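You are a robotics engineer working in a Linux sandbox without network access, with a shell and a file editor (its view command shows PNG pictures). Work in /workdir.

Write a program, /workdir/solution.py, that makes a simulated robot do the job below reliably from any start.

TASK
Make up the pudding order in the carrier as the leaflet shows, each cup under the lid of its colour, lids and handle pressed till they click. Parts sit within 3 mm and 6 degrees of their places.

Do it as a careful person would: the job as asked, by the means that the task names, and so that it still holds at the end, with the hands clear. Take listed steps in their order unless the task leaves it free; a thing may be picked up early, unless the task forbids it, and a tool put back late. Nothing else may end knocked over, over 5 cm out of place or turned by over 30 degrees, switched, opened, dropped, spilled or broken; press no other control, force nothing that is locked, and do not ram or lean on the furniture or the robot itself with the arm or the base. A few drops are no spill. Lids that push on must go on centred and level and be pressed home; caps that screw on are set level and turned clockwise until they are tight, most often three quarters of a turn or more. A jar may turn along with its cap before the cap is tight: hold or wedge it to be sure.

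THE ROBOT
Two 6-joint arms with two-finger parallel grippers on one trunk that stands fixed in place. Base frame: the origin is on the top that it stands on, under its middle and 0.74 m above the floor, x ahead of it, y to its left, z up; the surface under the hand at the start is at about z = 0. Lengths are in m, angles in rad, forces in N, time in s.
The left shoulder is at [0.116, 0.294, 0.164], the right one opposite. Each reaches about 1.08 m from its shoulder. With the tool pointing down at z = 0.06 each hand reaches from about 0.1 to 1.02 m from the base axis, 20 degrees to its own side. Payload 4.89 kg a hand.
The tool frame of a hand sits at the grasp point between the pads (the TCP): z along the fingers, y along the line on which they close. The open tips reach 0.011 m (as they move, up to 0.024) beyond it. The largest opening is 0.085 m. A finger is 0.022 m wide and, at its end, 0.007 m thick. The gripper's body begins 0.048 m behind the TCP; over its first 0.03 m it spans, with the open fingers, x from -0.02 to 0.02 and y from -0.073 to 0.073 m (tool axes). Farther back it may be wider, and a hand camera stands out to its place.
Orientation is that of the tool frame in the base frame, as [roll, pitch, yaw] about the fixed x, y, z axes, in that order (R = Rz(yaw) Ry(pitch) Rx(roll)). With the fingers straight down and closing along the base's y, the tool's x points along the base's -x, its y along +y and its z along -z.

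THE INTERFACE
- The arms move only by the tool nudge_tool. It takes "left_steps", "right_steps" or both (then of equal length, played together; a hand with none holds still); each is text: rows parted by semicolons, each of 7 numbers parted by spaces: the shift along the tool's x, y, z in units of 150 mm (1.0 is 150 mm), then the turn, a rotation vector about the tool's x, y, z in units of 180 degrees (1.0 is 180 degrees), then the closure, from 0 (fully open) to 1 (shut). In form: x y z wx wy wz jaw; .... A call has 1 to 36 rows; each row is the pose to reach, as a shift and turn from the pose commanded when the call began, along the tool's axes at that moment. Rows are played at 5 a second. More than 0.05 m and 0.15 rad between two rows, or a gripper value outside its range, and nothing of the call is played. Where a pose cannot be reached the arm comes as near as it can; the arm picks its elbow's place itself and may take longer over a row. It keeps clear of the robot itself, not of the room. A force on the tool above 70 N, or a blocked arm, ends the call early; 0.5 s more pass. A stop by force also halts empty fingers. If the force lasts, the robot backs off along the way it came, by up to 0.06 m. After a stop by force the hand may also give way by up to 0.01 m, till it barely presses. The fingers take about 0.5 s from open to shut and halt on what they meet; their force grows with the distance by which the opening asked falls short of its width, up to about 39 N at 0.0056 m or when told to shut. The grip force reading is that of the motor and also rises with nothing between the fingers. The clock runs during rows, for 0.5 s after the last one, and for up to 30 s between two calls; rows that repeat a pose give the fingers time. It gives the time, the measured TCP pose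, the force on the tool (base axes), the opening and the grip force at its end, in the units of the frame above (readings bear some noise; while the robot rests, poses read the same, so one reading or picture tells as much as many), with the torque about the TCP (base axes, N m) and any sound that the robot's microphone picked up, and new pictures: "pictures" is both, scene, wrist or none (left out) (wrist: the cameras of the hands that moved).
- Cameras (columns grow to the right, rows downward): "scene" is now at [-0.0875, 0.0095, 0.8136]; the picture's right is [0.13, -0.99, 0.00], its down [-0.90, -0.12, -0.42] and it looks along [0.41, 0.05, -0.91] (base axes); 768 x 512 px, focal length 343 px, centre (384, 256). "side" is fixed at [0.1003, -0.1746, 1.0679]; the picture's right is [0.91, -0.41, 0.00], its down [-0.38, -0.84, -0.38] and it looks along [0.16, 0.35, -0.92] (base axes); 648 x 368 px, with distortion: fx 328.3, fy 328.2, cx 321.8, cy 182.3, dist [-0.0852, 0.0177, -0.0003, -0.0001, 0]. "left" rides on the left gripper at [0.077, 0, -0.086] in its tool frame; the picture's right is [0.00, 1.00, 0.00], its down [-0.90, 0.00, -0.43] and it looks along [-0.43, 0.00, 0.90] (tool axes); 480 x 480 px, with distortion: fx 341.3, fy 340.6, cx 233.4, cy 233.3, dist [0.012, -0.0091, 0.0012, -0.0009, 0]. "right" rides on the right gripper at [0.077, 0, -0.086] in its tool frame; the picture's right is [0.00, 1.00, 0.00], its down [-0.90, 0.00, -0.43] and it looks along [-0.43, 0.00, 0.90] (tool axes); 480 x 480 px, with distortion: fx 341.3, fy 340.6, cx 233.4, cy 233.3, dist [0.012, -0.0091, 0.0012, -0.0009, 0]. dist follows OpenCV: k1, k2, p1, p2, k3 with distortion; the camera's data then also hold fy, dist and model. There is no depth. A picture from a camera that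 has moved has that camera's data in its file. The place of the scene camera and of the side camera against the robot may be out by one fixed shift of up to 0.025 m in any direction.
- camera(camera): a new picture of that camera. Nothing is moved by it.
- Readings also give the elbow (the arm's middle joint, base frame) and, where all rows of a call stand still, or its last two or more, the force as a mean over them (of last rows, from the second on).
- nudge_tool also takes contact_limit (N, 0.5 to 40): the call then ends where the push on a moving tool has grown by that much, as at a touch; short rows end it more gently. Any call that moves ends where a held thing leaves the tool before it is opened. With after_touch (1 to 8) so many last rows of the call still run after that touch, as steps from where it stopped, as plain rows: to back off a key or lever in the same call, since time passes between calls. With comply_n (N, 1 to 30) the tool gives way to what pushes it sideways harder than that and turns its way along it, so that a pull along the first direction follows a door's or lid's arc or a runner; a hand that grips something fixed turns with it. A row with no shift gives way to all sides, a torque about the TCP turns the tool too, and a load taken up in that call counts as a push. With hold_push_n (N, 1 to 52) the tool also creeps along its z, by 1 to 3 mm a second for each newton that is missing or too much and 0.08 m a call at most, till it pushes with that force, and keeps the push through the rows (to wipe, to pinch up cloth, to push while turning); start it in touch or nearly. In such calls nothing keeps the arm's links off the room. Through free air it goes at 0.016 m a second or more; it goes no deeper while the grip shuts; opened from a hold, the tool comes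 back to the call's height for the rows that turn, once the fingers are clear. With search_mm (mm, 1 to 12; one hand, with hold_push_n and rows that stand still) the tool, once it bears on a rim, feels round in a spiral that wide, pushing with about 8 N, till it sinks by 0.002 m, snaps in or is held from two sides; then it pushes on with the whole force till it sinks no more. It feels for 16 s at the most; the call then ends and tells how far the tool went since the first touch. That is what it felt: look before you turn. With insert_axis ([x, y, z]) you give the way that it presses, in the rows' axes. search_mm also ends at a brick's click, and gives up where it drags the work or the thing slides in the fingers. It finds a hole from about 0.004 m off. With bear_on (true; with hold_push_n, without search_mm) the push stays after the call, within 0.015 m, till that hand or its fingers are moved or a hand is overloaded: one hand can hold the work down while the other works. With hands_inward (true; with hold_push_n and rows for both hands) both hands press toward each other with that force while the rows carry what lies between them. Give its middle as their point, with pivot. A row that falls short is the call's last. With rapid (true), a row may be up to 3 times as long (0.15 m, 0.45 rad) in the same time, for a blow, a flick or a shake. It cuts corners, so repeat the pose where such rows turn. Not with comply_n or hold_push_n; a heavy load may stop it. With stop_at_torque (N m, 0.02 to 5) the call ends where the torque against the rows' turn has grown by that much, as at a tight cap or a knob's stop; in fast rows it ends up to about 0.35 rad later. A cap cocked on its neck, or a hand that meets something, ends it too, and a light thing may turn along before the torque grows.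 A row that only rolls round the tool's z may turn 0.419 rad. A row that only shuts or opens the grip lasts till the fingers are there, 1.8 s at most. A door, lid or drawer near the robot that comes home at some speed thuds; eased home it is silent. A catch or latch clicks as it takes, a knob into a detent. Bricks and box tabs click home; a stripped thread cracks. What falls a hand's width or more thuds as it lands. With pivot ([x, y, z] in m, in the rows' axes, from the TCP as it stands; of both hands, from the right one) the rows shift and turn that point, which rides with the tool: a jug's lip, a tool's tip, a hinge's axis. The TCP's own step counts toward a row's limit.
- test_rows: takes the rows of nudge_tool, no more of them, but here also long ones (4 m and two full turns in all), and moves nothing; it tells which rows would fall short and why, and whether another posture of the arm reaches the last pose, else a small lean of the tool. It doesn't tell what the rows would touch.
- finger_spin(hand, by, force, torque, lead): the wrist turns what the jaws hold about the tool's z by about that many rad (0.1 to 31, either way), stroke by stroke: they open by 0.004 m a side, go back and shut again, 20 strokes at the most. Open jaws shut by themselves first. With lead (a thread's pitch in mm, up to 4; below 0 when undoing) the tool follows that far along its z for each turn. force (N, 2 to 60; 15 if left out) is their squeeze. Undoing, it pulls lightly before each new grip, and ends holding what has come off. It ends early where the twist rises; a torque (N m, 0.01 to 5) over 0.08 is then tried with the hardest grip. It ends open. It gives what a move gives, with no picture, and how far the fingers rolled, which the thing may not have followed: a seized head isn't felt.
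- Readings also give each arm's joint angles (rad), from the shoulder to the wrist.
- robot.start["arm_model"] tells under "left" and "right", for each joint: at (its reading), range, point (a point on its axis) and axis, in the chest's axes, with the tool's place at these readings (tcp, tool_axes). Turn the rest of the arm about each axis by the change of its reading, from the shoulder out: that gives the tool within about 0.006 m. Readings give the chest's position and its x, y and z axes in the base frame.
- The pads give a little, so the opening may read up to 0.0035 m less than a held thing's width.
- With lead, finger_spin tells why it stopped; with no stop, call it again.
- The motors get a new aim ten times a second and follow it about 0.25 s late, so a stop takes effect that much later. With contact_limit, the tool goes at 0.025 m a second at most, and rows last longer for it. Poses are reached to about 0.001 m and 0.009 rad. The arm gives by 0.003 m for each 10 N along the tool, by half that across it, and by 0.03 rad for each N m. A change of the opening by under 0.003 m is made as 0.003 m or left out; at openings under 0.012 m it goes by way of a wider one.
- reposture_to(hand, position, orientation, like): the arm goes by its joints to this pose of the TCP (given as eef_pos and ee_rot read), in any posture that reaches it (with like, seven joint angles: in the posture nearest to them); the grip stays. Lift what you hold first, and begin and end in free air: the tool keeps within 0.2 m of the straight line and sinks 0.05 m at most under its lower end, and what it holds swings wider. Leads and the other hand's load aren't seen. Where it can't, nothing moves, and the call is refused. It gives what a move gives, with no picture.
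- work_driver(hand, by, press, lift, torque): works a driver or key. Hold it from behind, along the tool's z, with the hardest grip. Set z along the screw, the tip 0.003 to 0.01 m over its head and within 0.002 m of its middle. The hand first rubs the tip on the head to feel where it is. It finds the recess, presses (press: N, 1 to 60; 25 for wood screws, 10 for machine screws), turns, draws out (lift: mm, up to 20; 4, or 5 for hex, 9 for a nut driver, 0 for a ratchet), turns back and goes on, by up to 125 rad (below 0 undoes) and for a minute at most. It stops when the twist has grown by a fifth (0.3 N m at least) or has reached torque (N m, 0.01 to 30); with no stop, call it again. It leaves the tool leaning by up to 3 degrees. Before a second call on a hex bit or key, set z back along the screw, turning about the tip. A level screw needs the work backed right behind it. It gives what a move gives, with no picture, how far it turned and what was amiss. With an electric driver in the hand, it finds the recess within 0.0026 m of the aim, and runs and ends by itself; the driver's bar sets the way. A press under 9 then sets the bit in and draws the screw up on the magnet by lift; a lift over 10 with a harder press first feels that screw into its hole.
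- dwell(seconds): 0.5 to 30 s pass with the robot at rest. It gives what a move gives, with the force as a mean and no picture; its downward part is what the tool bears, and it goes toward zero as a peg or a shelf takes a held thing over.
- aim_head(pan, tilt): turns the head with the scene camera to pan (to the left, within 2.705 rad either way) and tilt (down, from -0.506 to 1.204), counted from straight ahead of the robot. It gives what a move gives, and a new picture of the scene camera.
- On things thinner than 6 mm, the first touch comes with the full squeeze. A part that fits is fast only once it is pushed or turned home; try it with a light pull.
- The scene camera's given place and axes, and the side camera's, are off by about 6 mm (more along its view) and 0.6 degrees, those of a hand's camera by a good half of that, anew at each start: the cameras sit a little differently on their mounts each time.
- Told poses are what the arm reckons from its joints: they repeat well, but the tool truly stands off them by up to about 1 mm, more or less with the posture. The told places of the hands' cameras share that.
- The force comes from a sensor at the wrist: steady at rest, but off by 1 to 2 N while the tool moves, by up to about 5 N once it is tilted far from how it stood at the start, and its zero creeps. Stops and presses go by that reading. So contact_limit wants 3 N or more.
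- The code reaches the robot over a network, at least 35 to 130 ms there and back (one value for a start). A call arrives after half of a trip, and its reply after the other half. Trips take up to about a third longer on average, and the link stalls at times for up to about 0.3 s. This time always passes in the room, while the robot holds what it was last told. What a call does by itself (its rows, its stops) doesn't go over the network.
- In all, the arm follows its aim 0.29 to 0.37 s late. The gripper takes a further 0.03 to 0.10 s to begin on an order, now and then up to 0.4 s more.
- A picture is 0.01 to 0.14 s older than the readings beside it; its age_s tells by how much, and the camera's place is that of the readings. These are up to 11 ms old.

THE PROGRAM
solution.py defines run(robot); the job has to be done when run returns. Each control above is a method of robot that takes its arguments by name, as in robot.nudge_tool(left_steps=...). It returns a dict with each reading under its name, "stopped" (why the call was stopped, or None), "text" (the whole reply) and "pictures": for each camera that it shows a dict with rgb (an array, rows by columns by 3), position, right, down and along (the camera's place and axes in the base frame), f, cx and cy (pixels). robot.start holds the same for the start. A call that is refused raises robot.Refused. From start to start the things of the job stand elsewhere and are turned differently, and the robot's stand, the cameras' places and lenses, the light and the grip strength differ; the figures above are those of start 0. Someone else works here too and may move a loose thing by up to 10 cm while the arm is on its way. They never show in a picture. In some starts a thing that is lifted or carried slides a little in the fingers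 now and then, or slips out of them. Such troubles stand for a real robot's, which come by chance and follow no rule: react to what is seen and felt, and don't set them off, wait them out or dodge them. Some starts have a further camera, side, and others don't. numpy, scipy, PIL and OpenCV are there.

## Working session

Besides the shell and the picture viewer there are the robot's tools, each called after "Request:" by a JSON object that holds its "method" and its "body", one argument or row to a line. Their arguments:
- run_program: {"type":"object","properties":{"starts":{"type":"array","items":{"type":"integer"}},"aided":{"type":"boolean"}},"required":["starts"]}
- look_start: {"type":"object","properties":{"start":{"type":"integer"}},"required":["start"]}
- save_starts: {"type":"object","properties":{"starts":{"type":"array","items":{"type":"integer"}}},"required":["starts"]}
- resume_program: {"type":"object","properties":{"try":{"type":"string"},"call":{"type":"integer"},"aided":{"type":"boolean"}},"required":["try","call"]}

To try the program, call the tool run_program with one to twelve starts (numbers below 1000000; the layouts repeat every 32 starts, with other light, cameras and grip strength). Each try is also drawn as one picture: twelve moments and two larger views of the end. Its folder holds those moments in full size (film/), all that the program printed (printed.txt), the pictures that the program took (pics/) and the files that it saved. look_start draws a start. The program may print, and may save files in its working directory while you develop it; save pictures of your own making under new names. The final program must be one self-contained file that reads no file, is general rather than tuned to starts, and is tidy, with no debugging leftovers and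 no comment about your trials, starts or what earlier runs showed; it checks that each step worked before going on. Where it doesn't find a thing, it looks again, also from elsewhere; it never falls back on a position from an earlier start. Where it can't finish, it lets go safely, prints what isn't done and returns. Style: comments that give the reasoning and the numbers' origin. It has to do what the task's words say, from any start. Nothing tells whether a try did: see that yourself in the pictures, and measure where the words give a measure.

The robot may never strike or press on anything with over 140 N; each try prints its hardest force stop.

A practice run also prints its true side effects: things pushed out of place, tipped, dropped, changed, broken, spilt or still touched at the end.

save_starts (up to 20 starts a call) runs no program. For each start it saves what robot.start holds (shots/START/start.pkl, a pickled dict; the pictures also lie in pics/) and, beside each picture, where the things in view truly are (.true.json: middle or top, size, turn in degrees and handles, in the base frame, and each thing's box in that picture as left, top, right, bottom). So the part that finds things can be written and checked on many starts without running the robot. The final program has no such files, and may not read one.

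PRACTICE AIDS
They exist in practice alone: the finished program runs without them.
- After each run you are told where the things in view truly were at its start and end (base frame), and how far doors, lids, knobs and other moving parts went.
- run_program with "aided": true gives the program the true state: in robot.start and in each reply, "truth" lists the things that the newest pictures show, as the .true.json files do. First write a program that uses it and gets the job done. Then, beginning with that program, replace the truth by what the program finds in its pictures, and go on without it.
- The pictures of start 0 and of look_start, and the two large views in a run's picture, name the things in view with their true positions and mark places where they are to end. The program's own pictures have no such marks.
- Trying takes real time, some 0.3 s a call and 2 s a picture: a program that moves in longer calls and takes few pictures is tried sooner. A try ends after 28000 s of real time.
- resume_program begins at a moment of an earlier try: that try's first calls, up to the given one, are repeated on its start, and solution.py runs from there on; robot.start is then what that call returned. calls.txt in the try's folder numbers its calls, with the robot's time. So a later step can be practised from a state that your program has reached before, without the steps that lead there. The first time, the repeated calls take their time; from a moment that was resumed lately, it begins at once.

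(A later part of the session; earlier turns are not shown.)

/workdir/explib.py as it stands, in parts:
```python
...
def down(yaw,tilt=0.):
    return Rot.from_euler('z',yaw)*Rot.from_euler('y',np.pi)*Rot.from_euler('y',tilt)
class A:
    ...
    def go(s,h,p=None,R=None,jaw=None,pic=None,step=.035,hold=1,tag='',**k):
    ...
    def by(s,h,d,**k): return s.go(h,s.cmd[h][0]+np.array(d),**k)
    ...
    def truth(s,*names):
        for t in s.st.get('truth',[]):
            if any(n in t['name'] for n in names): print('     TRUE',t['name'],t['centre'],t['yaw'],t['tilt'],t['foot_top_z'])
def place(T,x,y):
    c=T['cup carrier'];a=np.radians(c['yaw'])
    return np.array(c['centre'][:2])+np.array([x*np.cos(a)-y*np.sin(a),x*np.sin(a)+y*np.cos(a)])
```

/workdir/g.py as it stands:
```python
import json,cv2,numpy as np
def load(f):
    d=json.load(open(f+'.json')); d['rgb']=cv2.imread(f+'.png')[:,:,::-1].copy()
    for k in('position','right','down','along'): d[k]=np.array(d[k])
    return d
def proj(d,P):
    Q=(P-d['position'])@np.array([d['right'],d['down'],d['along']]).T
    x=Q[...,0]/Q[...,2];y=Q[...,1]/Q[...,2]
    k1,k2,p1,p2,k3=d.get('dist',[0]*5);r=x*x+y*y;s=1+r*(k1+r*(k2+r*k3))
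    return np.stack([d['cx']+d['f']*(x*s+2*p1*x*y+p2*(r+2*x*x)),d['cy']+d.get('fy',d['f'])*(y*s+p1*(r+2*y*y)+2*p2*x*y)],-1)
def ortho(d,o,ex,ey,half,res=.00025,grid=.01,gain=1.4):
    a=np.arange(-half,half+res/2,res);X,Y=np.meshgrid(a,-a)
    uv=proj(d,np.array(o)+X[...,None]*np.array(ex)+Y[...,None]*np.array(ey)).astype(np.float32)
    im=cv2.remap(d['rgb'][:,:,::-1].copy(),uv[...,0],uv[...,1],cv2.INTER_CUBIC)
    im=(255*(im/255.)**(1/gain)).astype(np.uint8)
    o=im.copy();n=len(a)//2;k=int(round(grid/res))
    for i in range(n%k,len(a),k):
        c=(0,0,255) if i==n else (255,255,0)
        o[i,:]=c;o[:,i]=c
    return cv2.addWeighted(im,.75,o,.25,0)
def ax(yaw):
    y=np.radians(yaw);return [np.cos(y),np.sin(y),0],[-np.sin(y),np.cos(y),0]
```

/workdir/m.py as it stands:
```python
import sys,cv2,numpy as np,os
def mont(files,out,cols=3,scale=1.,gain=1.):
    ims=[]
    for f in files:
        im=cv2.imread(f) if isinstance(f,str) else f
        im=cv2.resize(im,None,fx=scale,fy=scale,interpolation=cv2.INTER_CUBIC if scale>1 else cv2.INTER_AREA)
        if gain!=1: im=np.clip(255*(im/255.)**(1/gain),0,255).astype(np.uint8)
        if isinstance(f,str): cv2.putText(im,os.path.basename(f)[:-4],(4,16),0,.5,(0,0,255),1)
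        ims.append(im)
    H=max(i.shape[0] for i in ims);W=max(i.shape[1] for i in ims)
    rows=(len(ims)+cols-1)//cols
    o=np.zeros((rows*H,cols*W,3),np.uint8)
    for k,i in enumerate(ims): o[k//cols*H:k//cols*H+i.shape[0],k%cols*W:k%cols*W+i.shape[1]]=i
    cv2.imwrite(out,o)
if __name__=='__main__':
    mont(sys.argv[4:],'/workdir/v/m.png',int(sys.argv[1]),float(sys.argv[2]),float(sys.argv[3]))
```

View /workdir/runs/005_start12/film.png

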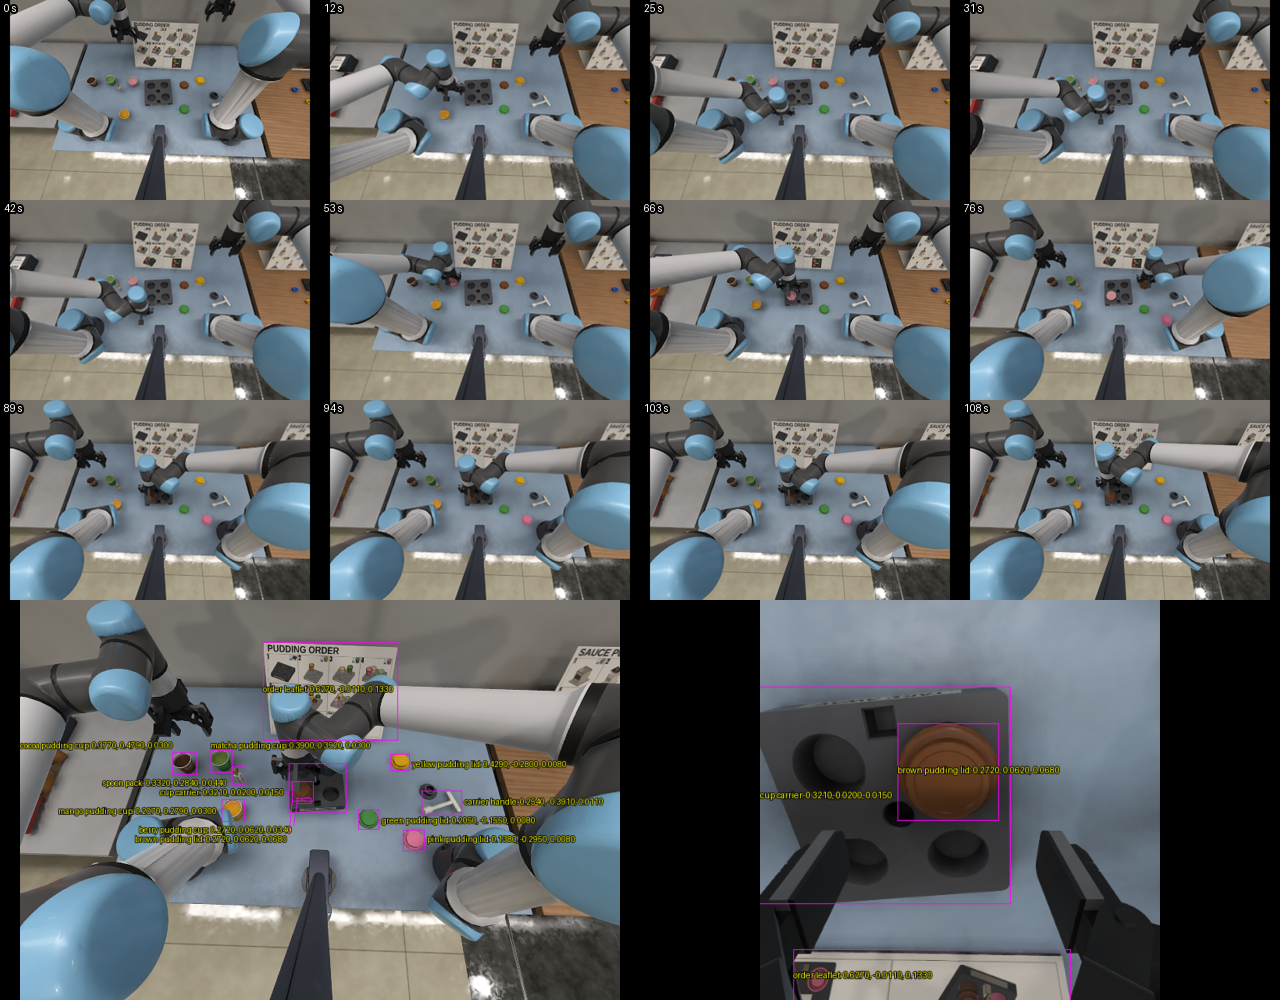

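```bash
cd /workdir; cat > e2.py <<'E'
def run(robot):
    a=A(robot)
    T={t['name']:t for t in robot.start['truth']}
    a.go('right',[.40,-0.3,.3],down(0))
    h='left'
    a.go(h,[.35,.25,.27],down(0),pic='both')
    T.update({t['name']:t for t in a.st['truth']})
    c=T['spoon pack']['centre']; y=np.radians(T['spoon pack']['yaw']+90)
    a.go(h,[c[0],c[1],.13],down(y),pic='wrist',jaw=.5);a.truth('spoon')
    T.update({t['name']:t for t in a.st['truth']})
    c=T['spoon pack']['centre']; y=np.radians(T['spoon pack']['yaw']+90)
    for k in (1,2,1):
        a.go(h,[c[0],c[1],.13],down(y+k*np.pi/2),pic='wrist')
    a.go(h,[c[0],c[1],.095],pic='wrist',contact_limit=3,step=.005)
    for j in (.7,.76,.8,.84,.88):
        a.go(h,jaw=j,hold=2)
    a.by(h,[0,0,.06],pic='wrist',step=.02);a.truth('spoon')
    # show it to the other hand
    a.go(h,[.30,.0,.2],down(np.pi/2),pic='wrist');a.truth('spoon')
    H=Rot.from_euler('z',np.pi/2)*down(0,-np.pi/2)
    a.go('right',[.30,-0.2,.25],H,pic='wrist')
    a.go('right',[.30,-0.13,.22],H,pic='wrist')
    a.go(h,None,down(0));a.go('right',pic='wrist')
    a.go(h,None,down(-np.pi/2));a.go('right',pic='wrist')
    a.go('right',[.30,-0.22,.33],H,pic='wrist')
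    a.go(h,None,down(0));a.go('right',pic='wrist')
    a.go('right',[.40,-0.3,.3],down(0))
    p=place(T,0,-.077); y=np.radians(T['cup carrier']['yaw']+90)
    a.go(h,[*p,.15],down(y+np.pi/2),pic='wrist');a.truth('spoon')
    a.go(h,[*p,.09],contact_limit=4,step=.004,hold=0,pic='wrist');a.truth('spoon')
    a.go(h,jaw=.6,hold=2)
    a.by(h,[0,0,.05],pic='wrist');a.truth('spoon','carrier')
    a.go(h,[.35,.3,.27],down(0),jaw=0)
    # handle
    h='right'
    c=np.array(T['carrier handle']['centre']); y=np.radians(T['carrier handle']['yaw'])
    print(T['carrier handle'])
    a.go(h,[.33,-.36,.15],down(0),pic='wrist');a.truth('handle')
    pickle.dump(a.log,open('log.pkl','wb'))
E
cat explib.py e2.py > solution.py
```

```text
(no output)
```

Request:
{"method": "run_program", "body": {
  "starts": [12],
  "aided": true
}}

```text
start 12: the program ran to its end; ended at 71 s after 30 calls; force stops 0; side effects: none; picture: runs/006_start12/film.png
truly, at the start (base frame, m): cup carrier middle [0.321, 0.02, 0.015], turned -85.0 degrees; mango pudding cup middle [0.145, 0.218, 0.03], turned 50.0 degrees; matcha pudding cup middle [0.39, 0.352, 0.03], turned -158.0 degrees; berry pudding cup middle [0.382, 0.194, 0.03], turned -9.0 degrees; cocoa pudding cup middle [0.377, 0.479, 0.03], turned -115.0 degrees; spoon pack middle [0.332, 0.284, 0.044], turned -99.0 degrees; yellow pudding lid middle [0.429, -0.28, 0.008], turned -63.0 degrees; green pudding lid middle [0.205, -0.155, 0.008], turned -16.0 degrees; pink pudding lid middle [0.138, -0.295, 0.008], turned -34.0 degrees; brown pudding lid middle [0.389, -0.164, 0.008], turned 70.0 degrees; carrier handle middle [0.254, -0.391, 0.011], turned 21.0 degrees; order leaflet middle [0.627, -0.011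, 0.133], turned -92.0 degrees
truly, at the end (base frame, m): cup carrier middle [0.321, 0.02, 0.015], turned -85.0 degrees; mango pudding cup middle [0.145, 0.218, 0.03], turned 50.0 degrees; matcha pudding cup middle [0.39, 0.352, 0.03], turned -158.0 degrees; berry pudding cup middle [0.382, 0.194, 0.03], turned -9.0 degrees; cocoa pudding cup middle [0.377, 0.479, 0.03], turned -115.0 degrees; spoon pack middle [0.244, 0.013, 0.048], turned -85.0 degrees; yellow pudding lid middle [0.429, -0.28, 0.008], turned -63.0 degrees; green pudding lid middle [0.205, -0.155, 0.008], turned -16.0 degrees; pink pudding lid middle [0.138, -0.295, 0.008], turned -34.0 degrees; brown pudding lid middle [0.389, -0.164, 0.008], turned 70.0 degrees; carrier handle middle [0.254, -0.391, 0.011], turned 21.0 degrees; handle holder middle [0.31, -0.365, 0.01], turned 90.0 degrees
0.6, 0.9] M [-0.08, -0.13, 0.0] w 0.0136 g 11.0  
  45.1  right cmd [ 0.3  -0.13  0.22] pos [0.3037, -0.1336, 0.2192] rot [2.341, 1.522, -2.403] F [1.9, 2.4, -2.8] M [0.36, -0.04, 0.2] w 0.0853 g 0.0  
  47.0  right cmd [ 0.3  -0.22  0.33] pos [0.3045, -0.2195, 0.3318] rot [2.358, 1.52, -2.386] F [1.9, 2.0, -3.1] M [0.4, -0.03, 0.17] w 0.0853 g 0.1  
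  50.5  left cmd [ 0.3 -0.   0.2] pos [0.3003, -0.0003, 0.1996] rot [3.14, 0.0, -3.14] F [-0.6, 0.7, 0.6] M [-0.09, -0.08, 0.0] w 0.0136 g 10.5  
  51.6  right cmd [ 0.3  -0.22  0.33] pos [0.3045, -0.2196, 0.3318] rot [2.395, 1.518, -2.351] F [1.7, 2.1, -3.2] M [0.42, -0.04, 0.14] w 0.0853 g 0.1  
  55.9  right cmd [ 0.4 -0.3  0.3] pos [0.4017, -0.3035, 0.3011] rot [-3.1, -0.033, 3.11] F [-0.1, 0.1, 0.4] M [-0.01, -0.01, -0.01] w 0.0853 g 0.0  
  59.3  left cmd [0.2443 0.0133 0.15  ] pos [0.2447, 0.0132, 0.1503] rot [3.138, 0.002, -1.483] F [-0.2, 0.7, 0.3] M [-0.09, -0.04, -0.01] w 0.0136 g 11.2  
     TRUE spoon pack [0.245, 0.013, 0.099] -85.0 0 [0.055, 0.144]
  63.1  left cmd [0.2443 0.0128 0.0988] pos [0.2443, 0.0128, 0.0988] rot [3.138, 0.002, -1.483] F [-0.4, 0.7, 1.4] M [-0.15, -0.07, 0.0] w 0.0136 g 10.6 stopped in row 16 (left hand): the force on the tool changed by as much as was asked; the commanded pose now lies on the row's line, as far along as the tool got 
     TRUE spoon pack [0.244, 0.013, 0.048] -85.0 0 [0.004, 0.092]
  64.6  left cmd [0.2443 0.0128 0.0988] pos [0.2443, 0.0129, 0.0988] rot [3.138, 0.002, -1.483] F [-0.1, 0.5, 1.1] M [-0.07, -0.01, 0.01] w 0.034 g 0.1  
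  65.8  left cmd [0.2443 0.0128 0.1488] pos [0.2441, 0.0133, 0.1491] rot [3.14, 0.002, -1.483] F [-0.7, 0.6, 0.5] M [-0.08, -0.1, -0.02] w 0.034 g 0.0  
     TRUE cup carrier [0.321, 0.02, 0.015] -85.0 0 [0.0, 0.03]
     TRUE spoon pack [0.244, 0.013, 0.048] -85.0 0 [0.004, 0.092]
     TRUE carrier handle [0.254, -0.391, 0.011] 21.0 92 [-0.004, 0.025]
  69.3  left cmd [0.35 0.3  0.27] pos [0.3494, 0.3009, 0.27] rot [-3.142, 0.002, -3.14] F [-0.2, -0.6, 0.7] M [0.08, -0.04, -0.01] w 0.0853 g 0.2  
{'name': 'carrier handle', 'centre': [0.254, -0.391, 0.011], 'size': [0.08, 0.024, 0.12], 'yaw': 21.0, 'tilt': 92, 'foot_top_z': [-0.004, 0.025]}
  71.4  right cmd [ 0.33 -0.36  0.15] pos [0.3242, -0.3673, 0.1561] rot [-3.102, -0.033, 3.112] F [-0.1, -0.1, -0.1] M [0.01, 0.0, -0.02] w 0.0853 g 0.1  
     TRUE carrier handle [0.254, -0.391, 0.011] 21.0 92 [-0.004, 0.025]
     TRUE handle holder [0.31, -0.365, 0.01] 90.0 0 [0.0, 0.02]
```

```bash
cd /workdir; cat > p.sh <<'E'
grep -v '^left_\|^right_\|^chest\|^head' $1/printed.txt | sed 's/  */ /g' | cut -c1-${2:-230}
E
sh p.sh runs/006_start12 | head -42; ls runs/006_start12/pics/*.png | xargs -n1 basename | tr '\n' ' '; python3 - <<'E'
import m,glob
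f=sorted(glob.glob('/workdir/runs/006_start12/pics/*t.png'))[2:]
m.mont(f[1:7]+f[8:14],'/workdir/v/m.png',4,1,1.4)
E
```

```text
 2.5 right cmd [ 0.4 -0.3 0.3] pos [0.3996, -0.3007, 0.2998] rot [3.14, 0.0, -3.14] F [0.1, 0.0, 0.2] M [0.01, 0.01, -0.01] w 0.0853 g 0.0 
 4.5 left cmd [0.35 0.25 0.27] pos [0.3501, 0.2503, 0.2695] rot [3.142, 0.0, 3.141] F [0.0, -0.4, 0.7] M [0.06, -0.01, -0.01] w 0.0853 g 0.1 
 6.5 left cmd [0.332 0.284 0.13 ] pos [0.3316, 0.2836, 0.1302] rot [-3.138, -0.004, 2.986] F [-0.6, -0.1, 1.5] M [0.02, -0.1, 0.02] w 0.0432 g 0.0 
 TRUE spoon pack [0.332, 0.284, 0.044] -99.0 0 [0.0, 0.088]
 9.9 left cmd [0.332 0.284 0.13 ] pos [0.3321, 0.2836, 0.1298] rot [-3.14, -0.004, -1.728] F [-0.9, 0.2, 0.7] M [-0.02, -0.13, 0.0] w 0.0432 g 0.1 
 13.4 left cmd [0.332 0.284 0.13 ] pos [0.3319, 0.2836, 0.1299] rot [3.14, -0.004, -0.155] F [-0.6, 0.2, 1.0] M [-0.02, -0.08, -0.01] w 0.0432 g 0.1 
 16.9 left cmd [0.332 0.284 0.13 ] pos [0.332, 0.2845, 0.1296] rot [3.142, -0.004, -1.724] F [-0.5, 0.8, 1.0] M [-0.1, -0.08, 0.0] w 0.0432 g 0.0 
 19.4 left cmd [0.332 0.284 0.095] pos [0.3322, 0.2844, 0.095] rot [3.142, -0.004, -1.723] F [-0.9, 0.0, 1.4] M [0.01, -0.13, 0.01] w 0.0432 g 0.1 
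 20.9 left cmd [0.332 0.284 0.095] pos [0.3322, 0.2844, 0.095] rot [3.142, -0.004, -1.723] F [-0.9, 0.2, 1.5] M [-0.03, -0.12, 0.01] w 0.026 g 0.0 
 22.3 left cmd [0.332 0.284 0.095] pos [0.3322, 0.2844, 0.0949] rot [3.142, -0.004, -1.723] F [-1.1, 0.4, 1.7] M [-0.06, -0.15, 0.01] w 0.02 g 0.1 
 23.6 left cmd [0.332 0.284 0.095] pos [0.3322, 0.2844, 0.0949] rot [3.142, -0.004, -1.723] F [-0.7, 0.3, 1.2] M [-0.04, -0.11, 0.0] w 0.0172 g 0.0 
 24.9 left cmd [0.332 0.284 0.095] pos [0.3322, 0.2844, 0.0949] rot [3.142, -0.004, -1.723] F [-1.2, 0.1, 1.5] M [-0.01, -0.16, 0.01] w 0.014 g 0.1 
 26.1 left cmd [0.332 0.284 0.095] pos [0.3322, 0.2843, 0.0949] rot [-3.14, -0.004, -1.723] F [-0.6, 0.1, 1.7] M [-0.02, -0.1, 0.01] w 0.0136 g 10.7 
 27.8 left cmd [0.332 0.284 0.155] pos [0.3319, 0.2842, 0.155] rot [3.142, -0.004, -1.723] F [-0.2, 0.3, 0.3] M [-0.03, -0.02, -0.01] w 0.0136 g 10.9 
 TRUE spoon pack [0.332, 0.284, 0.104] -99.0 0 [0.06, 0.148]
 30.5 left cmd [ 0.3 -0. 0.2] pos [0.3001, -0.0006, 0.2002] rot [-3.138, 0.0, -1.571] F [-0.2, 0.9, 0.5] M [-0.12, 0.0, -0.01] w 0.0136 g 10.8 
 TRUE spoon pack [0.3, -0.001, 0.149] -90.0 0 [0.105, 0.193]
 34.6 right cmd [ 0.3 -0.2 0.25] pos [0.3024, -0.2027, 0.2512] rot [2.327, 1.524, -2.416] F [1.9, 2.4, -2.7] M [0.35, -0.04, 0.19] w 0.0853 g 0.1 {'right hand out of reach, approached as far as the arm can': 'row 17 (row 17: joint
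 36.0 right cmd [ 0.3 -0.13 0.22] pos [0.3036, -0.1336, 0.2193] rot [2.339, 1.522, -2.403] F [1.9, 2.2, -2.8] M [0.38, -0.04, 0.19] w 0.0853 g 0.1 
 39.5 left cmd [ 0.3 -0. 0.2] pos [0.3004, -0.0002, 0.1995] rot [3.14, 0.004, -3.138] F [-0.5, 0.6, 0.6] M [-0.08, -0.07, -0.01] w 0.0136 g 11.3 
 40.6 right cmd [ 0.3 -0.13 0.22] pos [0.3037, -0.1336, 0.2193] rot [2.341, 1.522, -2.403] F [1.8, 2.4, -2.8] M [0.36, -0.03, 0.18] w 0.0853 g 0.0 
 44.1 left cmd [ 0.3 -0. 0.2] pos [0.3004, -0.0003, 0.1996] rot [3.14, 0.0, 1.574] F [-1.0, 0.6, 0.9] M [-0.08, -0.13, 0.0] w 0.0136 g 11.0 
 45.1 right cmd [ 0.3 -0.13 0.22] pos [0.3037, -0.1336, 0.2192] rot [2.341, 1.522, -2.403] F [1.9, 2.4, -2.8] M [0.36, -0.04, 0.2] w 0.0853 g 0.0 
 47.0 right cmd [ 0.3 -0.22 0.33] pos [0.3045, -0.2195, 0.3318] rot [2.358, 1.52, -2.386] F [1.9, 2.0, -3.1] M [0.4, -0.03, 0.17] w 0.0853 g 0.1 
 50.5 left cmd [ 0.3 -0. 0.2] pos [0.3003, -0.0003, 0.1996] rot [3.14, 0.0, -3.14] F [-0.6, 0.7, 0.6] M [-0.09, -0.08, 0.0] w 0.0136 g 10.5 
 51.6 right cmd [ 0.3 -0.22 0.33] pos [0.3045, -0.2196, 0.3318] rot [2.395, 1.518, -2.351] F [1.7, 2.1, -3.2] M [0.42, -0.04, 0.14] w 0.0853 g 0.1 
 55.9 right cmd [ 0.4 -0.3 0.3] pos [0.4017, -0.3035, 0.3011] rot [-3.1, -0.033, 3.11] F [-0.1, 0.1, 0.4] M [-0.01, -0.01, -0.01] w 0.0853 g 0.0 
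 59.3 left cmd [0.2443 0.0133 0.15 ] pos [0.2447, 0.0132, 0.1503] rot [3.138, 0.002, -1.483] F [-0.2, 0.7, 0.3] M [-0.09, -0.04, -0.01] w 0.0136 g 11.2 
 TRUE spoon pack [0.245, 0.013, 0.099] -85.0 0 [0.055, 0.144]
 63.1 left cmd [0.2443 0.0128 0.0988] pos [0.2443, 0.0128, 0.0988] rot [3.138, 0.002, -1.483] F [-0.4, 0.7, 1.4] M [-0.15, -0.07, 0.0] w 0.0136 g 10.6 stopped in row 16 (left hand): the force on the tool changed by as much as was 
 TRUE spoon pack [0.244, 0.013, 0.048] -85.0 0 [0.004, 0.092]
 64.6 left cmd [0.2443 0.0128 0.0988] pos [0.2443, 0.0129, 0.0988] rot [3.138, 0.002, -1.483] F [-0.1, 0.5, 1.1] M [-0.07, -0.01, 0.01] w 0.034 g 0.1 
 65.8 left cmd [0.2443 0.0128 0.1488] pos [0.2441, 0.0133, 0.1491] rot [3.14, 0.002, -1.483] F [-0.7, 0.6, 0.5] M [-0.08, -0.1, -0.02] w 0.034 g 0.0 
 TRUE cup carrier [0.321, 0.02, 0.015] -85.0 0 [0.0, 0.03]
 TRUE spoon pack [0.244, 0.013, 0.048] -85.0 0 [0.004, 0.092]
 TRUE carrier handle [0.254, -0.391, 0.011] 21.0 92 [-0.004, 0.025]
 69.3 left cmd [0.35 0.3 0.27] pos [0.3494, 0.3009, 0.27] rot [-3.142, 0.002, -3.14] F [-0.2, -0.6, 0.7] M [0.08, -0.04, -0.01] w 0.0853 g 0.2 
{'name': 'carrier handle', 'centre': [0.254, -0.391, 0.011], 'size': [0.08, 0.024, 0.12], 'yaw': 21.0, 'tilt': 92, 'foot_top_z': [-0.004, 0.025]}
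 71.4 right cmd [ 0.33 -0.36 0.15] pos [0.3242, -0.3673, 0.1561] rot [-3.102, -0.033, 3.112] F [-0.1, -0.1, -0.1] M [0.01, 0.0, -0.02] w 0.0853 g 0.1 
 TRUE carrier handle [0.254, -0.391, 0.011] 21.0 92 [-0.004, 0.025]
 TRUE handle holder [0.31, -0.365, 0.01] 90.0 0 [0.0, 0.02]
000_left.png 000_right.png 000_scene.png 000_side.png 002_left.png 002_scene.png 003_left.png 004_left.png 006_left.png 007_left.png 009_left.png 016_left.png 018_left.png 019_right.png 021_right.png 023_right.png 026_right.png 027_right.png 030_right.png 033_left.png 034_left.png 037_left.png 040_right.png 
```

View /workdir/v/m.png

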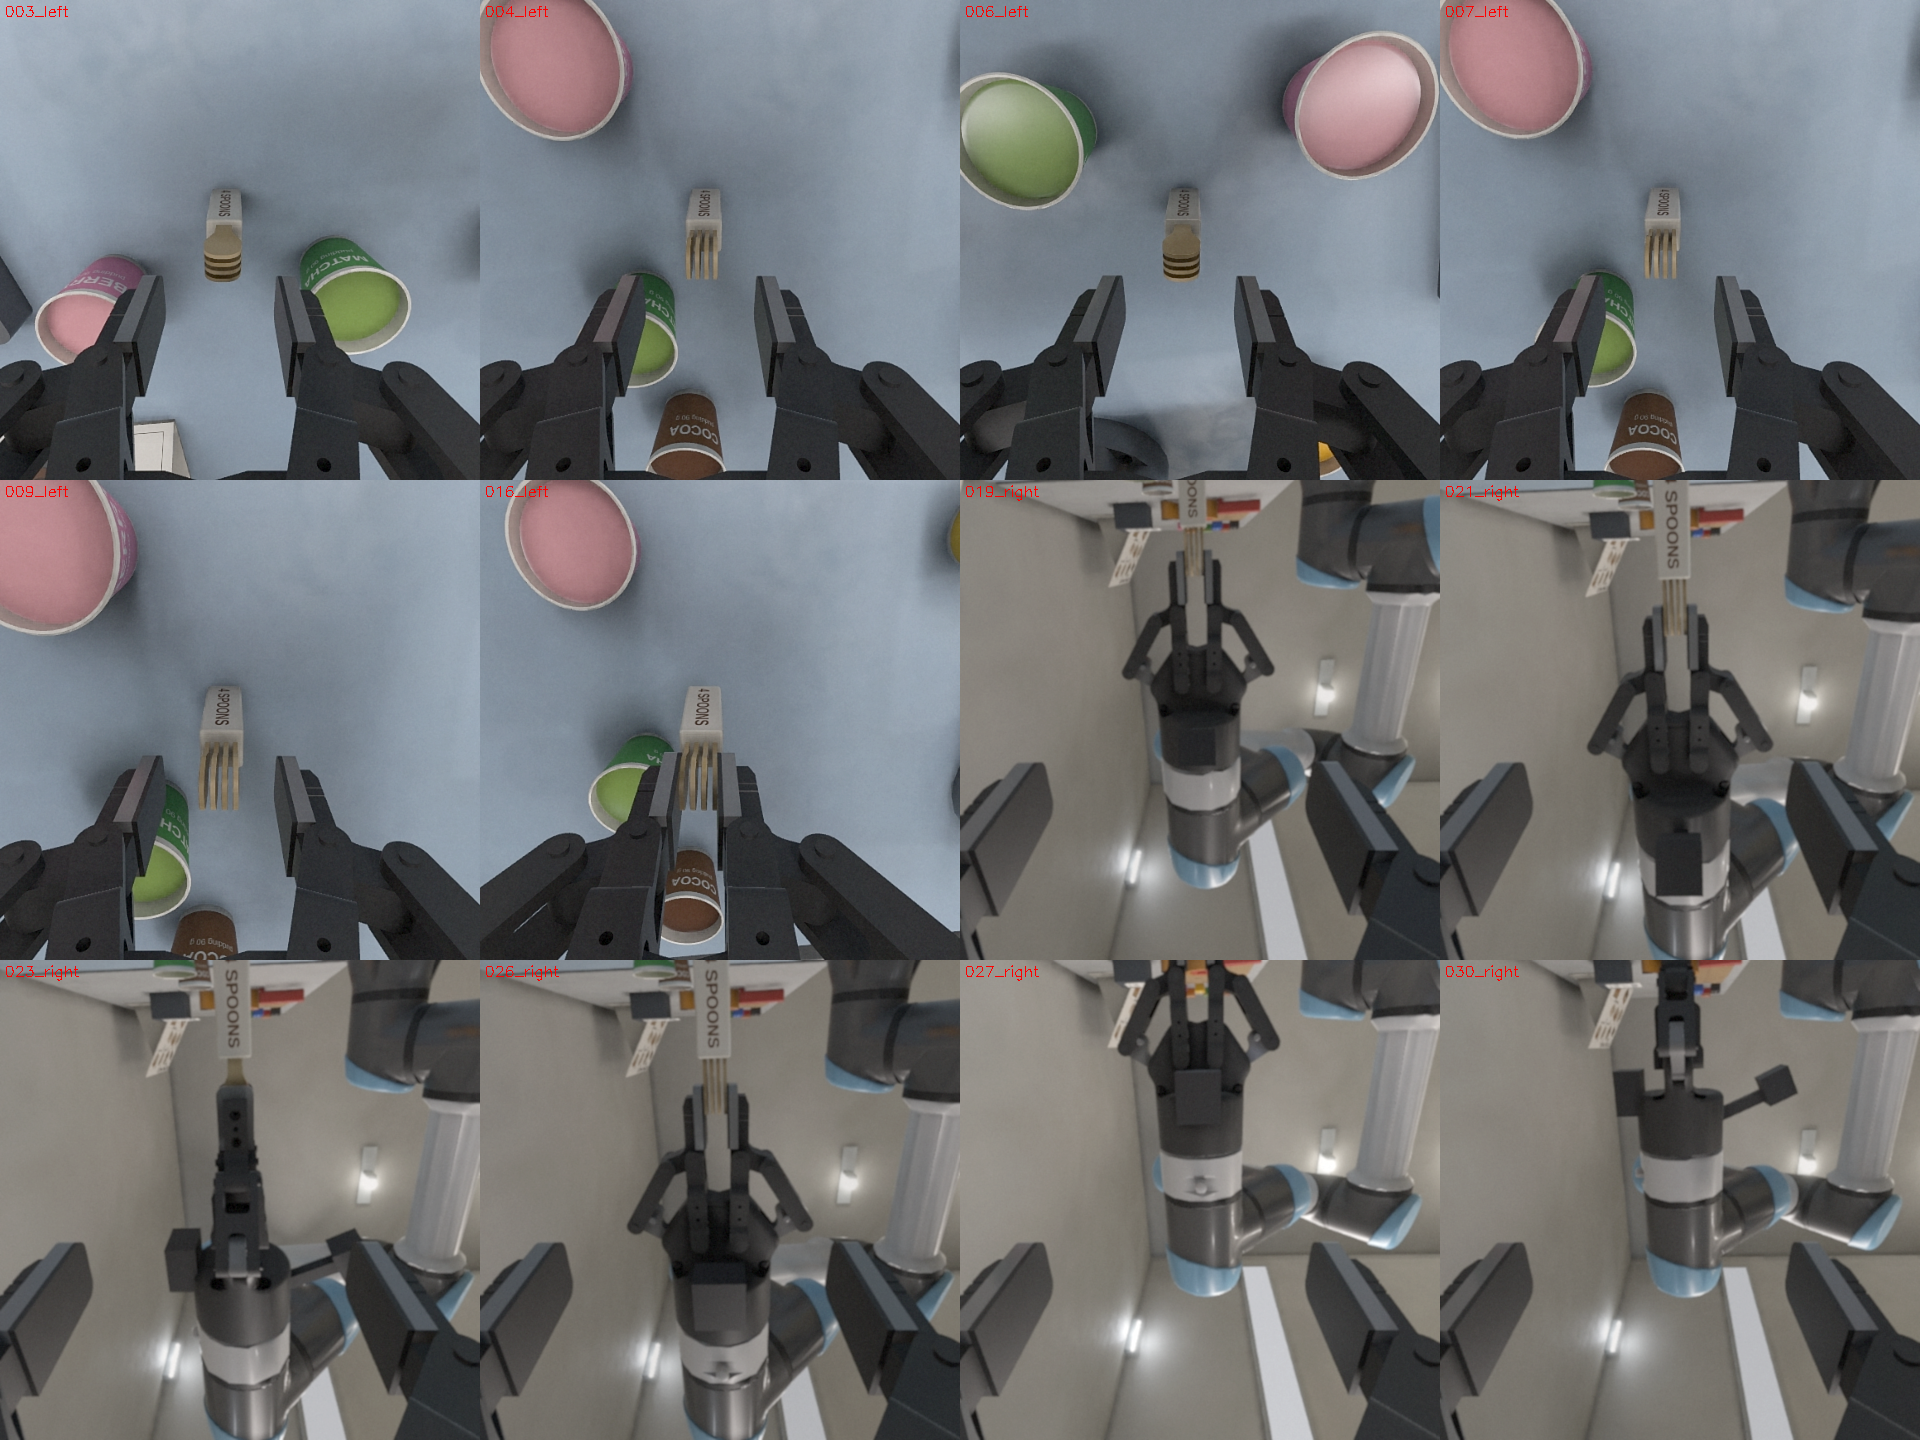

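```bash
cd /workdir; grep -m1 'out of reach' runs/006_start12/printed.txt; python3 -c "
import g,m,numpy as np
P='runs/006_start12/pics/'
o=[.3003,0,.1996]
a=g.ortho(g.load(P+'030_right'),[.3003,0,.1996+.08],[1,0,0],[0,0,1],.12,res=.0004,gain=2)
b=g.ortho(g.load(P+'027_right'),[.3003,0,.1996+.08],[1,0,0],[0,0,1],.12,res=.0004,gain=2)
c=g.ortho(g.load(P+'026_right'),[.3003,0,.1996+.0],[1,0,0],[0,0,1],.12,res=.0004,gain=2)
d=g.ortho(g.load(P+'023_right'),[.3003,0,.1996+.0],[1,0,0],[0,0,1],.12,res=.0004,gain=2)
e=g.ortho(g.load(P+'023_right'),[.3003,-.0095,.1996-.03],[1,0,0],[0,0,1],.06,res=.0002,gain=1.5)
f=g.ortho(g.load(P+'026_right'),[.3003,-.0095,.1996-.03],[1,0,0],[0,0,1],.06,res=.0002,gain=1.5)
m.mont([a,b,c,d,e,f],'v/m.png',3)
"
```

```text
  34.6  right cmd [ 0.3  -0.2   0.25] pos [0.3024, -0.2027, 0.2512] rot [2.327, 1.524, -2.416] F [1.9, 2.4, -2.7] M [0.35, -0.04, 0.19] w 0.0853 g 0.1  {'right hand out of reach, approached as far as the arm can': 'row 17 (row 17: joint 6 at its end (1 is at the shoulder); short by 0.004 m and 0.052 rad)'}
```

View /workdir/v/m.png

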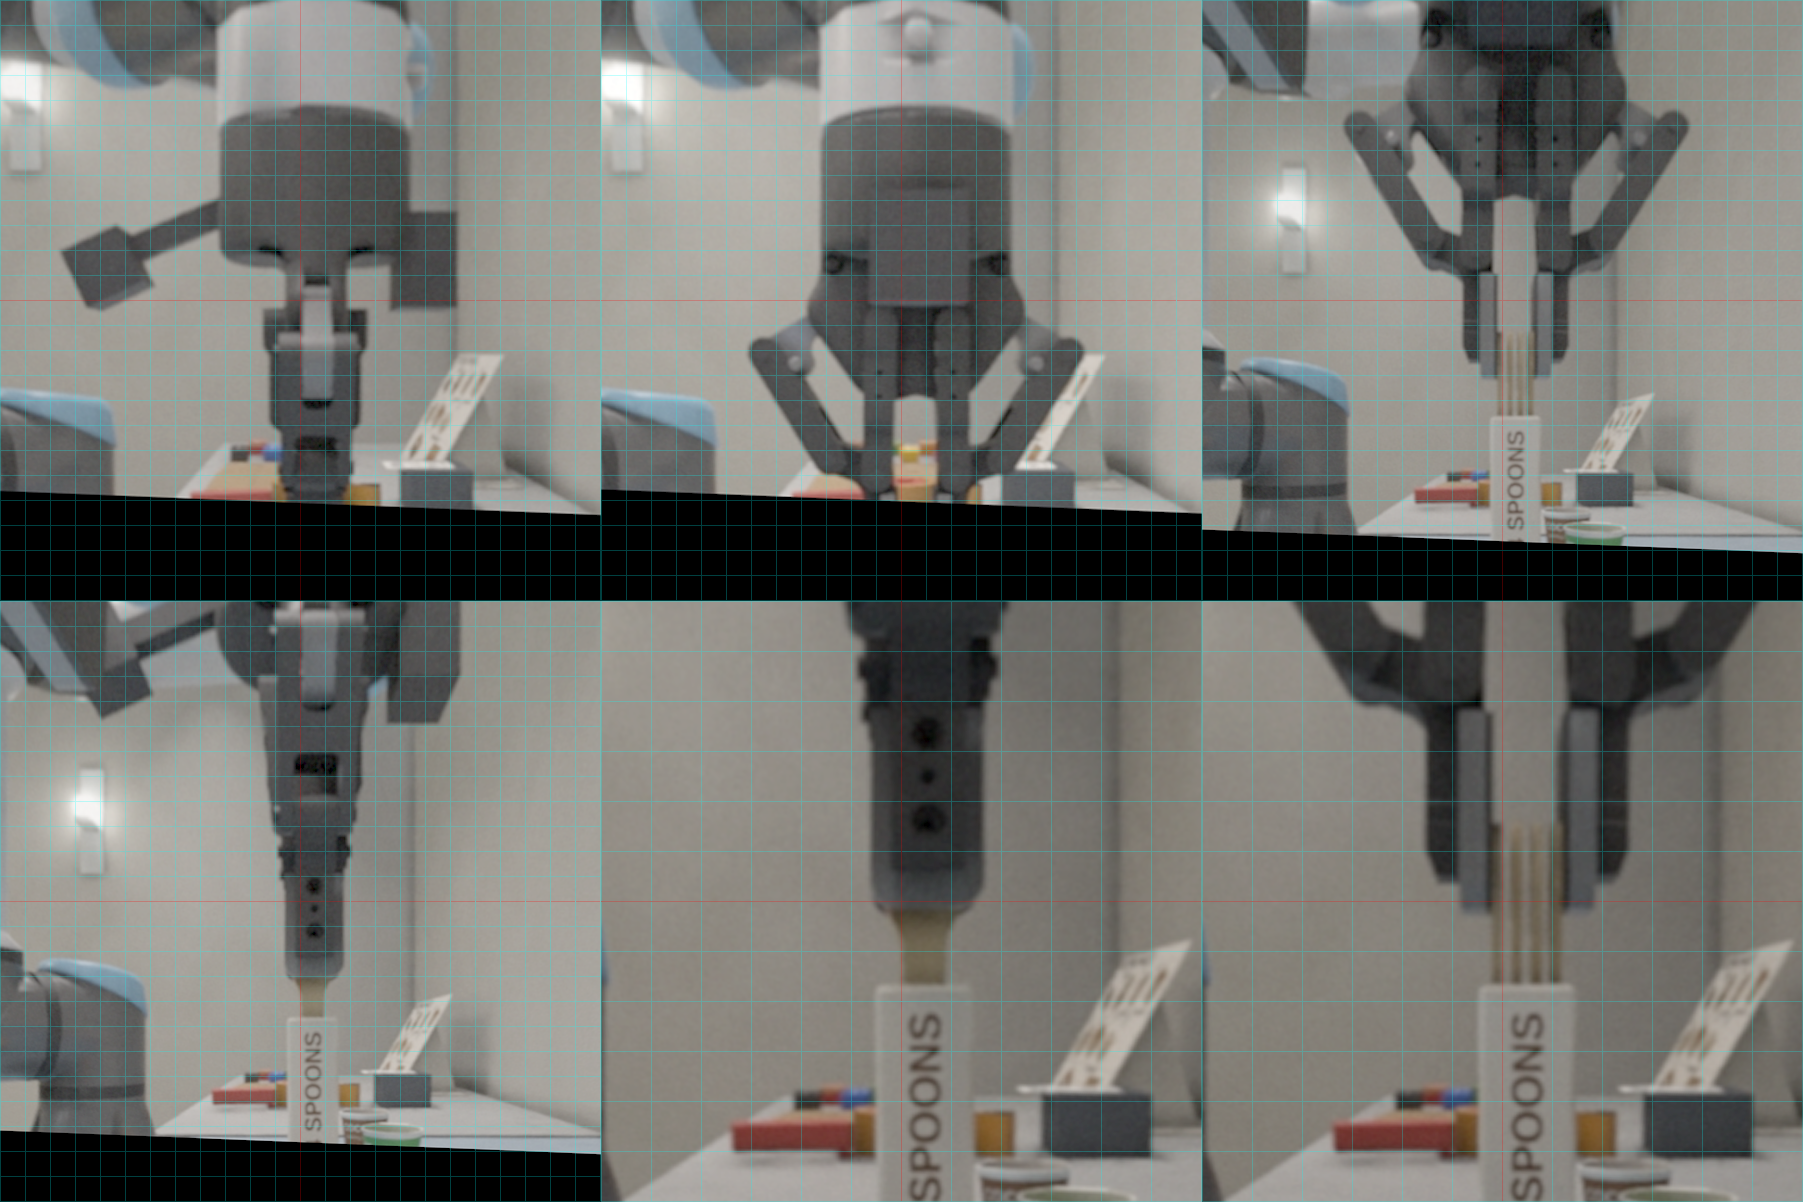

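```bash
cd /workdir; cat > e3.py <<'E'
def rowsfor(a,h,poses):
    p0,R0=a.cmd[h]
    return ';'.join(' '.join('%.5f'%x for x in list(R0.inv().apply(p-p0)/.15)+list((R0.inv()*R).as_rotvec()/np.pi)+[0]) for p,R in poses)
def run(robot):
    a=A(robot)
    T={t['name']:t for t in robot.start['truth']}
    a.go('left',[.35,.55,.35],down(0))
    h='right'
    a.go(h,[.35,-.2,.3],down(0))
    a.go(h,[.1,-.15,.3],down(0))
    a.go(h,[.04,-.17,.25],down(np.pi/2,-.5),pic='wrist')
    a.go(h,[.04,-.15,.12],down(np.pi/2,-.6),pic='wrist')
    a.go(h,[.25,-.1,.3],down(np.pi/2,0))
    a.go(h,[.25,-.0,.2],down(np.pi*.95,-.7),pic='wrist')
    a.go(h,[.4,-.2,.3],down(np.pi/2,0))
    a.go(h,[.6,-.4,.2],down(np.pi/2,-.7),pic='wrist')
    a.go(h,[.4,-.3,.3],down(0,0))
    for p in ([.25,-.4,.03],[.05,0,.03],[.3,.3,.1],[.1,.45,.1]):
        r=robot.test_rows(right_steps=rowsfor(a,h,[(a.cmd[h][0]+(np.array(p)-a.cmd[h][0])*t,down(0)) for t in np.linspace(.1,1,20)]))
        print({k:v for k,v in r.items()})
    # handle
    a.go(h,[.36,-.36,.2],down(0),pic='wrist');a.truth('handle')
    T.update({t['name']:t for t in a.st['truth']})
    c=np.array(T['carrier handle']['centre']); y=np.radians(T['carrier handle']['yaw'])
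    print(c,y)
    pickle.dump(a.log,open('log.pkl','wb'))
E
cat explib.py e3.py > solution.py
```

```text
(no output)
```

Request:
{"method": "run_program", "body": {
  "starts": [23],
  "aided": true
}}

```text
start 23: the program ran to its end; ended at 30 s after 15 calls; force stops 0; side effects: none; picture: runs/007_start23/film.png
truly, at the start (base frame, m): cup carrier middle [0.293, 0.091, 0.015], turned -87.0 degrees; mango pudding cup middle [0.46, 0.222, 0.03], turned 91.0 degrees; matcha pudding cup middle [0.363, 0.308, 0.03], turned -17.0 degrees; berry pudding cup middle [0.426, 0.556, 0.03], turned -76.0 degrees; cocoa pudding cup middle [0.217, 0.39, 0.03], turned -82.0 degrees; spoon pack middle [0.288, 0.52, 0.044], turned -88.0 degrees; yellow pudding lid middle [0.507, -0.061, 0.008], turned 95.0 degrees; green pudding lid middle [0.329, -0.082, 0.008], turned 169.0 degrees; pink pudding lid middle [0.176, -0.124, 0.008], turned 149.0 degrees; brown pudding lid middle [0.115, -0.259, 0.008], turned 170.0 degrees; carrier handle middle [0.397, -0.252, 0.011], turned 36.0 degrees; order leaflet middle [0.64, 0.217, 0.133], turned -89.0 degrees; handle holder middle [0.31, -0.265, 0.01], turned 90.0 degrees
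truly, at the end (base frame, m): cup carrier middle [0.293, 0.091, 0.015], turned -87.0 degrees; mango pudding cup middle [0.46, 0.222, 0.03], turned 91.0 degrees; matcha pudding cup middle [0.363, 0.308, 0.03], turned -17.0 degrees; berry pudding cup middle [0.426, 0.556, 0.03], turned -76.0 degrees; cocoa pudding cup middle [0.217, 0.39, 0.03], turned -82.0 degrees; spoon pack middle [0.288, 0.52, 0.044], turned -88.0 degrees; yellow pudding lid middle [0.507, -0.061, 0.008], turned 95.0 degrees; green pudding lid middle [0.329, -0.082, 0.008], turned 169.0 degrees; pink pudding lid middle [0.176, -0.124, 0.008], turned 149.0 degrees; brown pudding lid middle [0.115, -0.259, 0.008], turned 170.0 degrees; carrier handle middle [0.397, -0.252, 0.011], turned 36.0 degrees; handle holder middle [0.31, -0.265, 0.01], turned 90.0 degrees
topped': None, 'text': 'right hand would fall short: row 13, 14, 15, 16, 17, 18, 19, 20 (row 13: the arm would meet the other arm; short by 0.018 m and 0.0 rad; no clear posture reaches the last pose from here)', 'right hand would fall short': 'row 13, 14, 15, 16, 17, 18, 19, 20 (row 13: the arm would meet the other arm; short by 0.018 m and 0.0 rad; no clear posture reaches the last pose from here)', 'truth': [{'name': 'cup carrier', 'centre': [0.293, 0.091, 0.015], 'size': [0.184, 0.184, 0.03], 'yaw': -87.0, 'tilt': 0, 'foot_top_z': [0.0, 0.03]}, {'name': 'mango pudding cup', 'centre': [0.46, 0.222, 0.03], 'size': [0.062, 0.062, 0.06], 'yaw': 91.0, 'tilt': 0, 'foot_top_z': [0.0, 0.06]}, {'name': 'matcha pudding cup', 'centre': [0.363, 0.308, 0.03], 'size': [0.062, 0.062, 0.06], 'yaw': -17.0, 'tilt': 0, 'foot_top_z': [0.0, 0.06]}, {'name': 'berry pudding cup', 'centre': [0.426, 0.556, 0.03], 'size': [0.062, 0.062, 0.06], 'yaw': -76.0, 'tilt':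 0, 'foot_top_z': [0.0, 0.06]}, {'name': 'cocoa pudding cup', 'centre': [0.217, 0.39, 0.03], 'size': [0.062, 0.062, 0.06], 'yaw': -82.0, 'tilt': 0, 'foot_top_z': [0.0, 0.06]}, {'name': 'spoon pack', 'centre': [0.288, 0.52, 0.044], 'size': [0.019, 0.019, 0.088], 'yaw': -88.0, 'tilt': 0, 'foot_top_z': [0.0, 0.088]}, {'name': 'yellow pudding lid', 'centre': [0.507, -0.061, 0.008], 'size': [0.068, 0.068, 0.016], 'yaw': 95.0, 'tilt': 0, 'foot_top_z': [0.0, 0.016]}, {'name': 'green pudding lid', 'centre': [0.329, -0.082, 0.008], 'size': [0.068, 0.068, 0.016], 'yaw': 169.0, 'tilt': 0, 'foot_top_z': [0.0, 0.016]}, {'name': 'pink pudding lid', 'centre': [0.176, -0.124, 0.008], 'size': [0.068, 0.068, 0.016], 'yaw': 149.0, 'tilt': 0, 'foot_top_z': [0.0, 0.016]}, {'name': 'brown pudding lid', 'centre': [0.115, -0.259, 0.008], 'size': [0.068, 0.068, 0.016], 'yaw': 170.0, 'tilt': 0, 'foot_top_z': [0.0, 0.016]}, {'name': 'carrier handle', 'centre': [0.397, -0.252, 0.011], 'size': [0.08, 0.024, 0.12], 'yaw': 36.0, 'tilt': 92, 'foot_top_z': [-0.004, 0.025]}, {'name': 'handle holder', 'centre': [0.31, -0.265, 0.01], 'size': [0.06, 0.06, 0.02], 'yaw': 90.0, 'tilt': 0, 'foot_top_z': [0.0, 0.02]}], 'pictures': {}}
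  30.3  right cmd [ 0.36 -0.36  0.2 ] pos [0.3601, -0.3682, 0.3148] rot [-3.068, 0.003, -3.14] F [0.3, 0.3, 0.6] M [-0.02, 0.04, 0.01] w 0.0853 g 0.0  
     TRUE carrier handle [0.397, -0.252, 0.011] 36.0 92 [-0.004, 0.025]
     TRUE handle holder [0.31, -0.265, 0.01] 90.0 0 [0.0, 0.02]
[ 0.397 -0.252  0.011] 0.6283185307179586
```

```bash
cd /workdir; sed "s/'truth'.*//; s/'text': '[^']*'//" runs/007_start23/printed.txt | cut -c1-420; python3 m.py 3 1.2 1.5 $(ls runs/007_start23/pics/*right.png | tail -5)
```

```text
   2.7  left cmd [0.35 0.55 0.35] pos [0.3496, 0.5495, 0.3502] rot [-3.142, 0.002, 3.142] F [-0.1, 0.7, 0.2] M [-0.09, -0.02, -0.01] w 0.0853 g 0.1  
   5.1  right cmd [ 0.35 -0.2   0.3 ] pos [0.3504, -0.1999, 0.3001] rot [3.142, 0.0, 3.141] F [0.5, 0.7, -0.3] M [-0.1, 0.06, 0.01] w 0.0853 g 0.1  
   7.7  right cmd [ 0.1  -0.15  0.3 ] pos [0.0996, -0.1505, 0.2997] rot [-3.14, 0.0, 3.141] F [0.3, 0.2, -0.1] M [-0.02, 0.03, 0.0] w 0.0853 g 0.1  
  11.2  right cmd [ 0.04 -0.17  0.25] pos [0.0402, -0.1697, 0.2498] rot [-3.141, 0.499, -1.571] F [1.6, -0.6, -1.6] M [0.2, 0.21, 0.1] w 0.0853 g 0.1  
  12.4  right cmd [ 0.04 -0.15  0.12] pos [0.0401, -0.1652, 0.2184] rot [3.14, 0.527, -1.571] F [1.6, -1.0, -1.3] M [0.21, 0.2, 0.11] w 0.0853 g 0.0  {'right hand out of reach, approached as far as the arm can': "row 2 (row 2: the arm would meet the robot's body; short by 0.034 m and 0.035 rad)"}
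  15.2  right cmd [ 0.25 -0.1   0.3 ] pos [0.2501, -0.1017, 0.3941] rot [-3.14, -0.075, -1.569] F [0.6, 0.1, 0.2] M [-0.02, 0.07, 0.0] w 0.0853 g 0.0  
  18.5  right cmd [0.25 0.   0.2 ] pos [0.2504, -0.0098, 0.2874] rot [3.044, 0.687, -0.218] F [-0.6, 0.3, 0.2] M [-0.03, -0.18, 0.01] w 0.0853 g 0.1  
  21.9  right cmd [ 0.4 -0.2  0.3] pos [0.3999, -0.2018, 0.4026] rot [-3.138, -0.073, -1.574] F [-0.1, 0.3, 0.3] M [-0.05, -0.01, 0.01] w 0.0853 g 0.0  
  24.6  right cmd [ 0.6 -0.4  0.2] pos [0.6006, -0.4087, 0.3175] rot [-3.138, 0.625, -1.571] F [2.0, -0.8, -2.2] M [0.26, 0.25, 0.16] w 0.0853 g 0.1  
  28.2  right cmd [ 0.4 -0.3  0.3] pos [0.3999, -0.3017, 0.4097] rot [-3.063, 0.005, 3.141] F [0.3, 0.1, 0.0] M [0.0, 0.02, 0.02] w 0.0853 g 0.0  
{'stopped': None, , 'every row is in reach': '', 
{'stopped': None, 'text': "right hand would fall short: row 19, 20 (row 19: the arm would meet the robot's body; short by 0.006 m and 0.0 rad; no clear posture reaches the last pose from here; it does with the tool turned by [0.192, 0.192, -0.017] rad about the base axes)", 'right hand would fall short': "row 19, 20 (row 19: the arm would meet the robot's body; short by 0.006 m and 0.0 rad; no clear posture reaches t
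{'stopped': None, , 'right hand would fall short': 'row 20 (row 20: the arm would meet the other arm; short by 0.016 m and 0.0 rad; no clear posture reaches the last pose from here; it does with the tool turned by [-0.192, 0.192, -0.017] rad about the base axes)', 
{'stopped': None, , 'right hand would fall short': 'row 13, 14, 15, 16, 17, 18, 19, 20 (row 13: the arm would meet the other arm; short by 0.018 m and 0.0 rad; no clear posture reaches the last pose from here)', 
  30.3  right cmd [ 0.36 -0.36  0.2 ] pos [0.3601, -0.3682, 0.3148] rot [-3.068, 0.003, -3.14] F [0.3, 0.3, 0.6] M [-0.02, 0.04, 0.01] w 0.0853 g 0.0  
     TRUE carrier handle [0.397, -0.252, 0.011] 36.0 92 [-0.004, 0.025]
     TRUE handle holder [0.31, -0.265, 0.01] 90.0 0 [0.0, 0.02]
[ 0.397 -0.252  0.011] 0.6283185307179586
```

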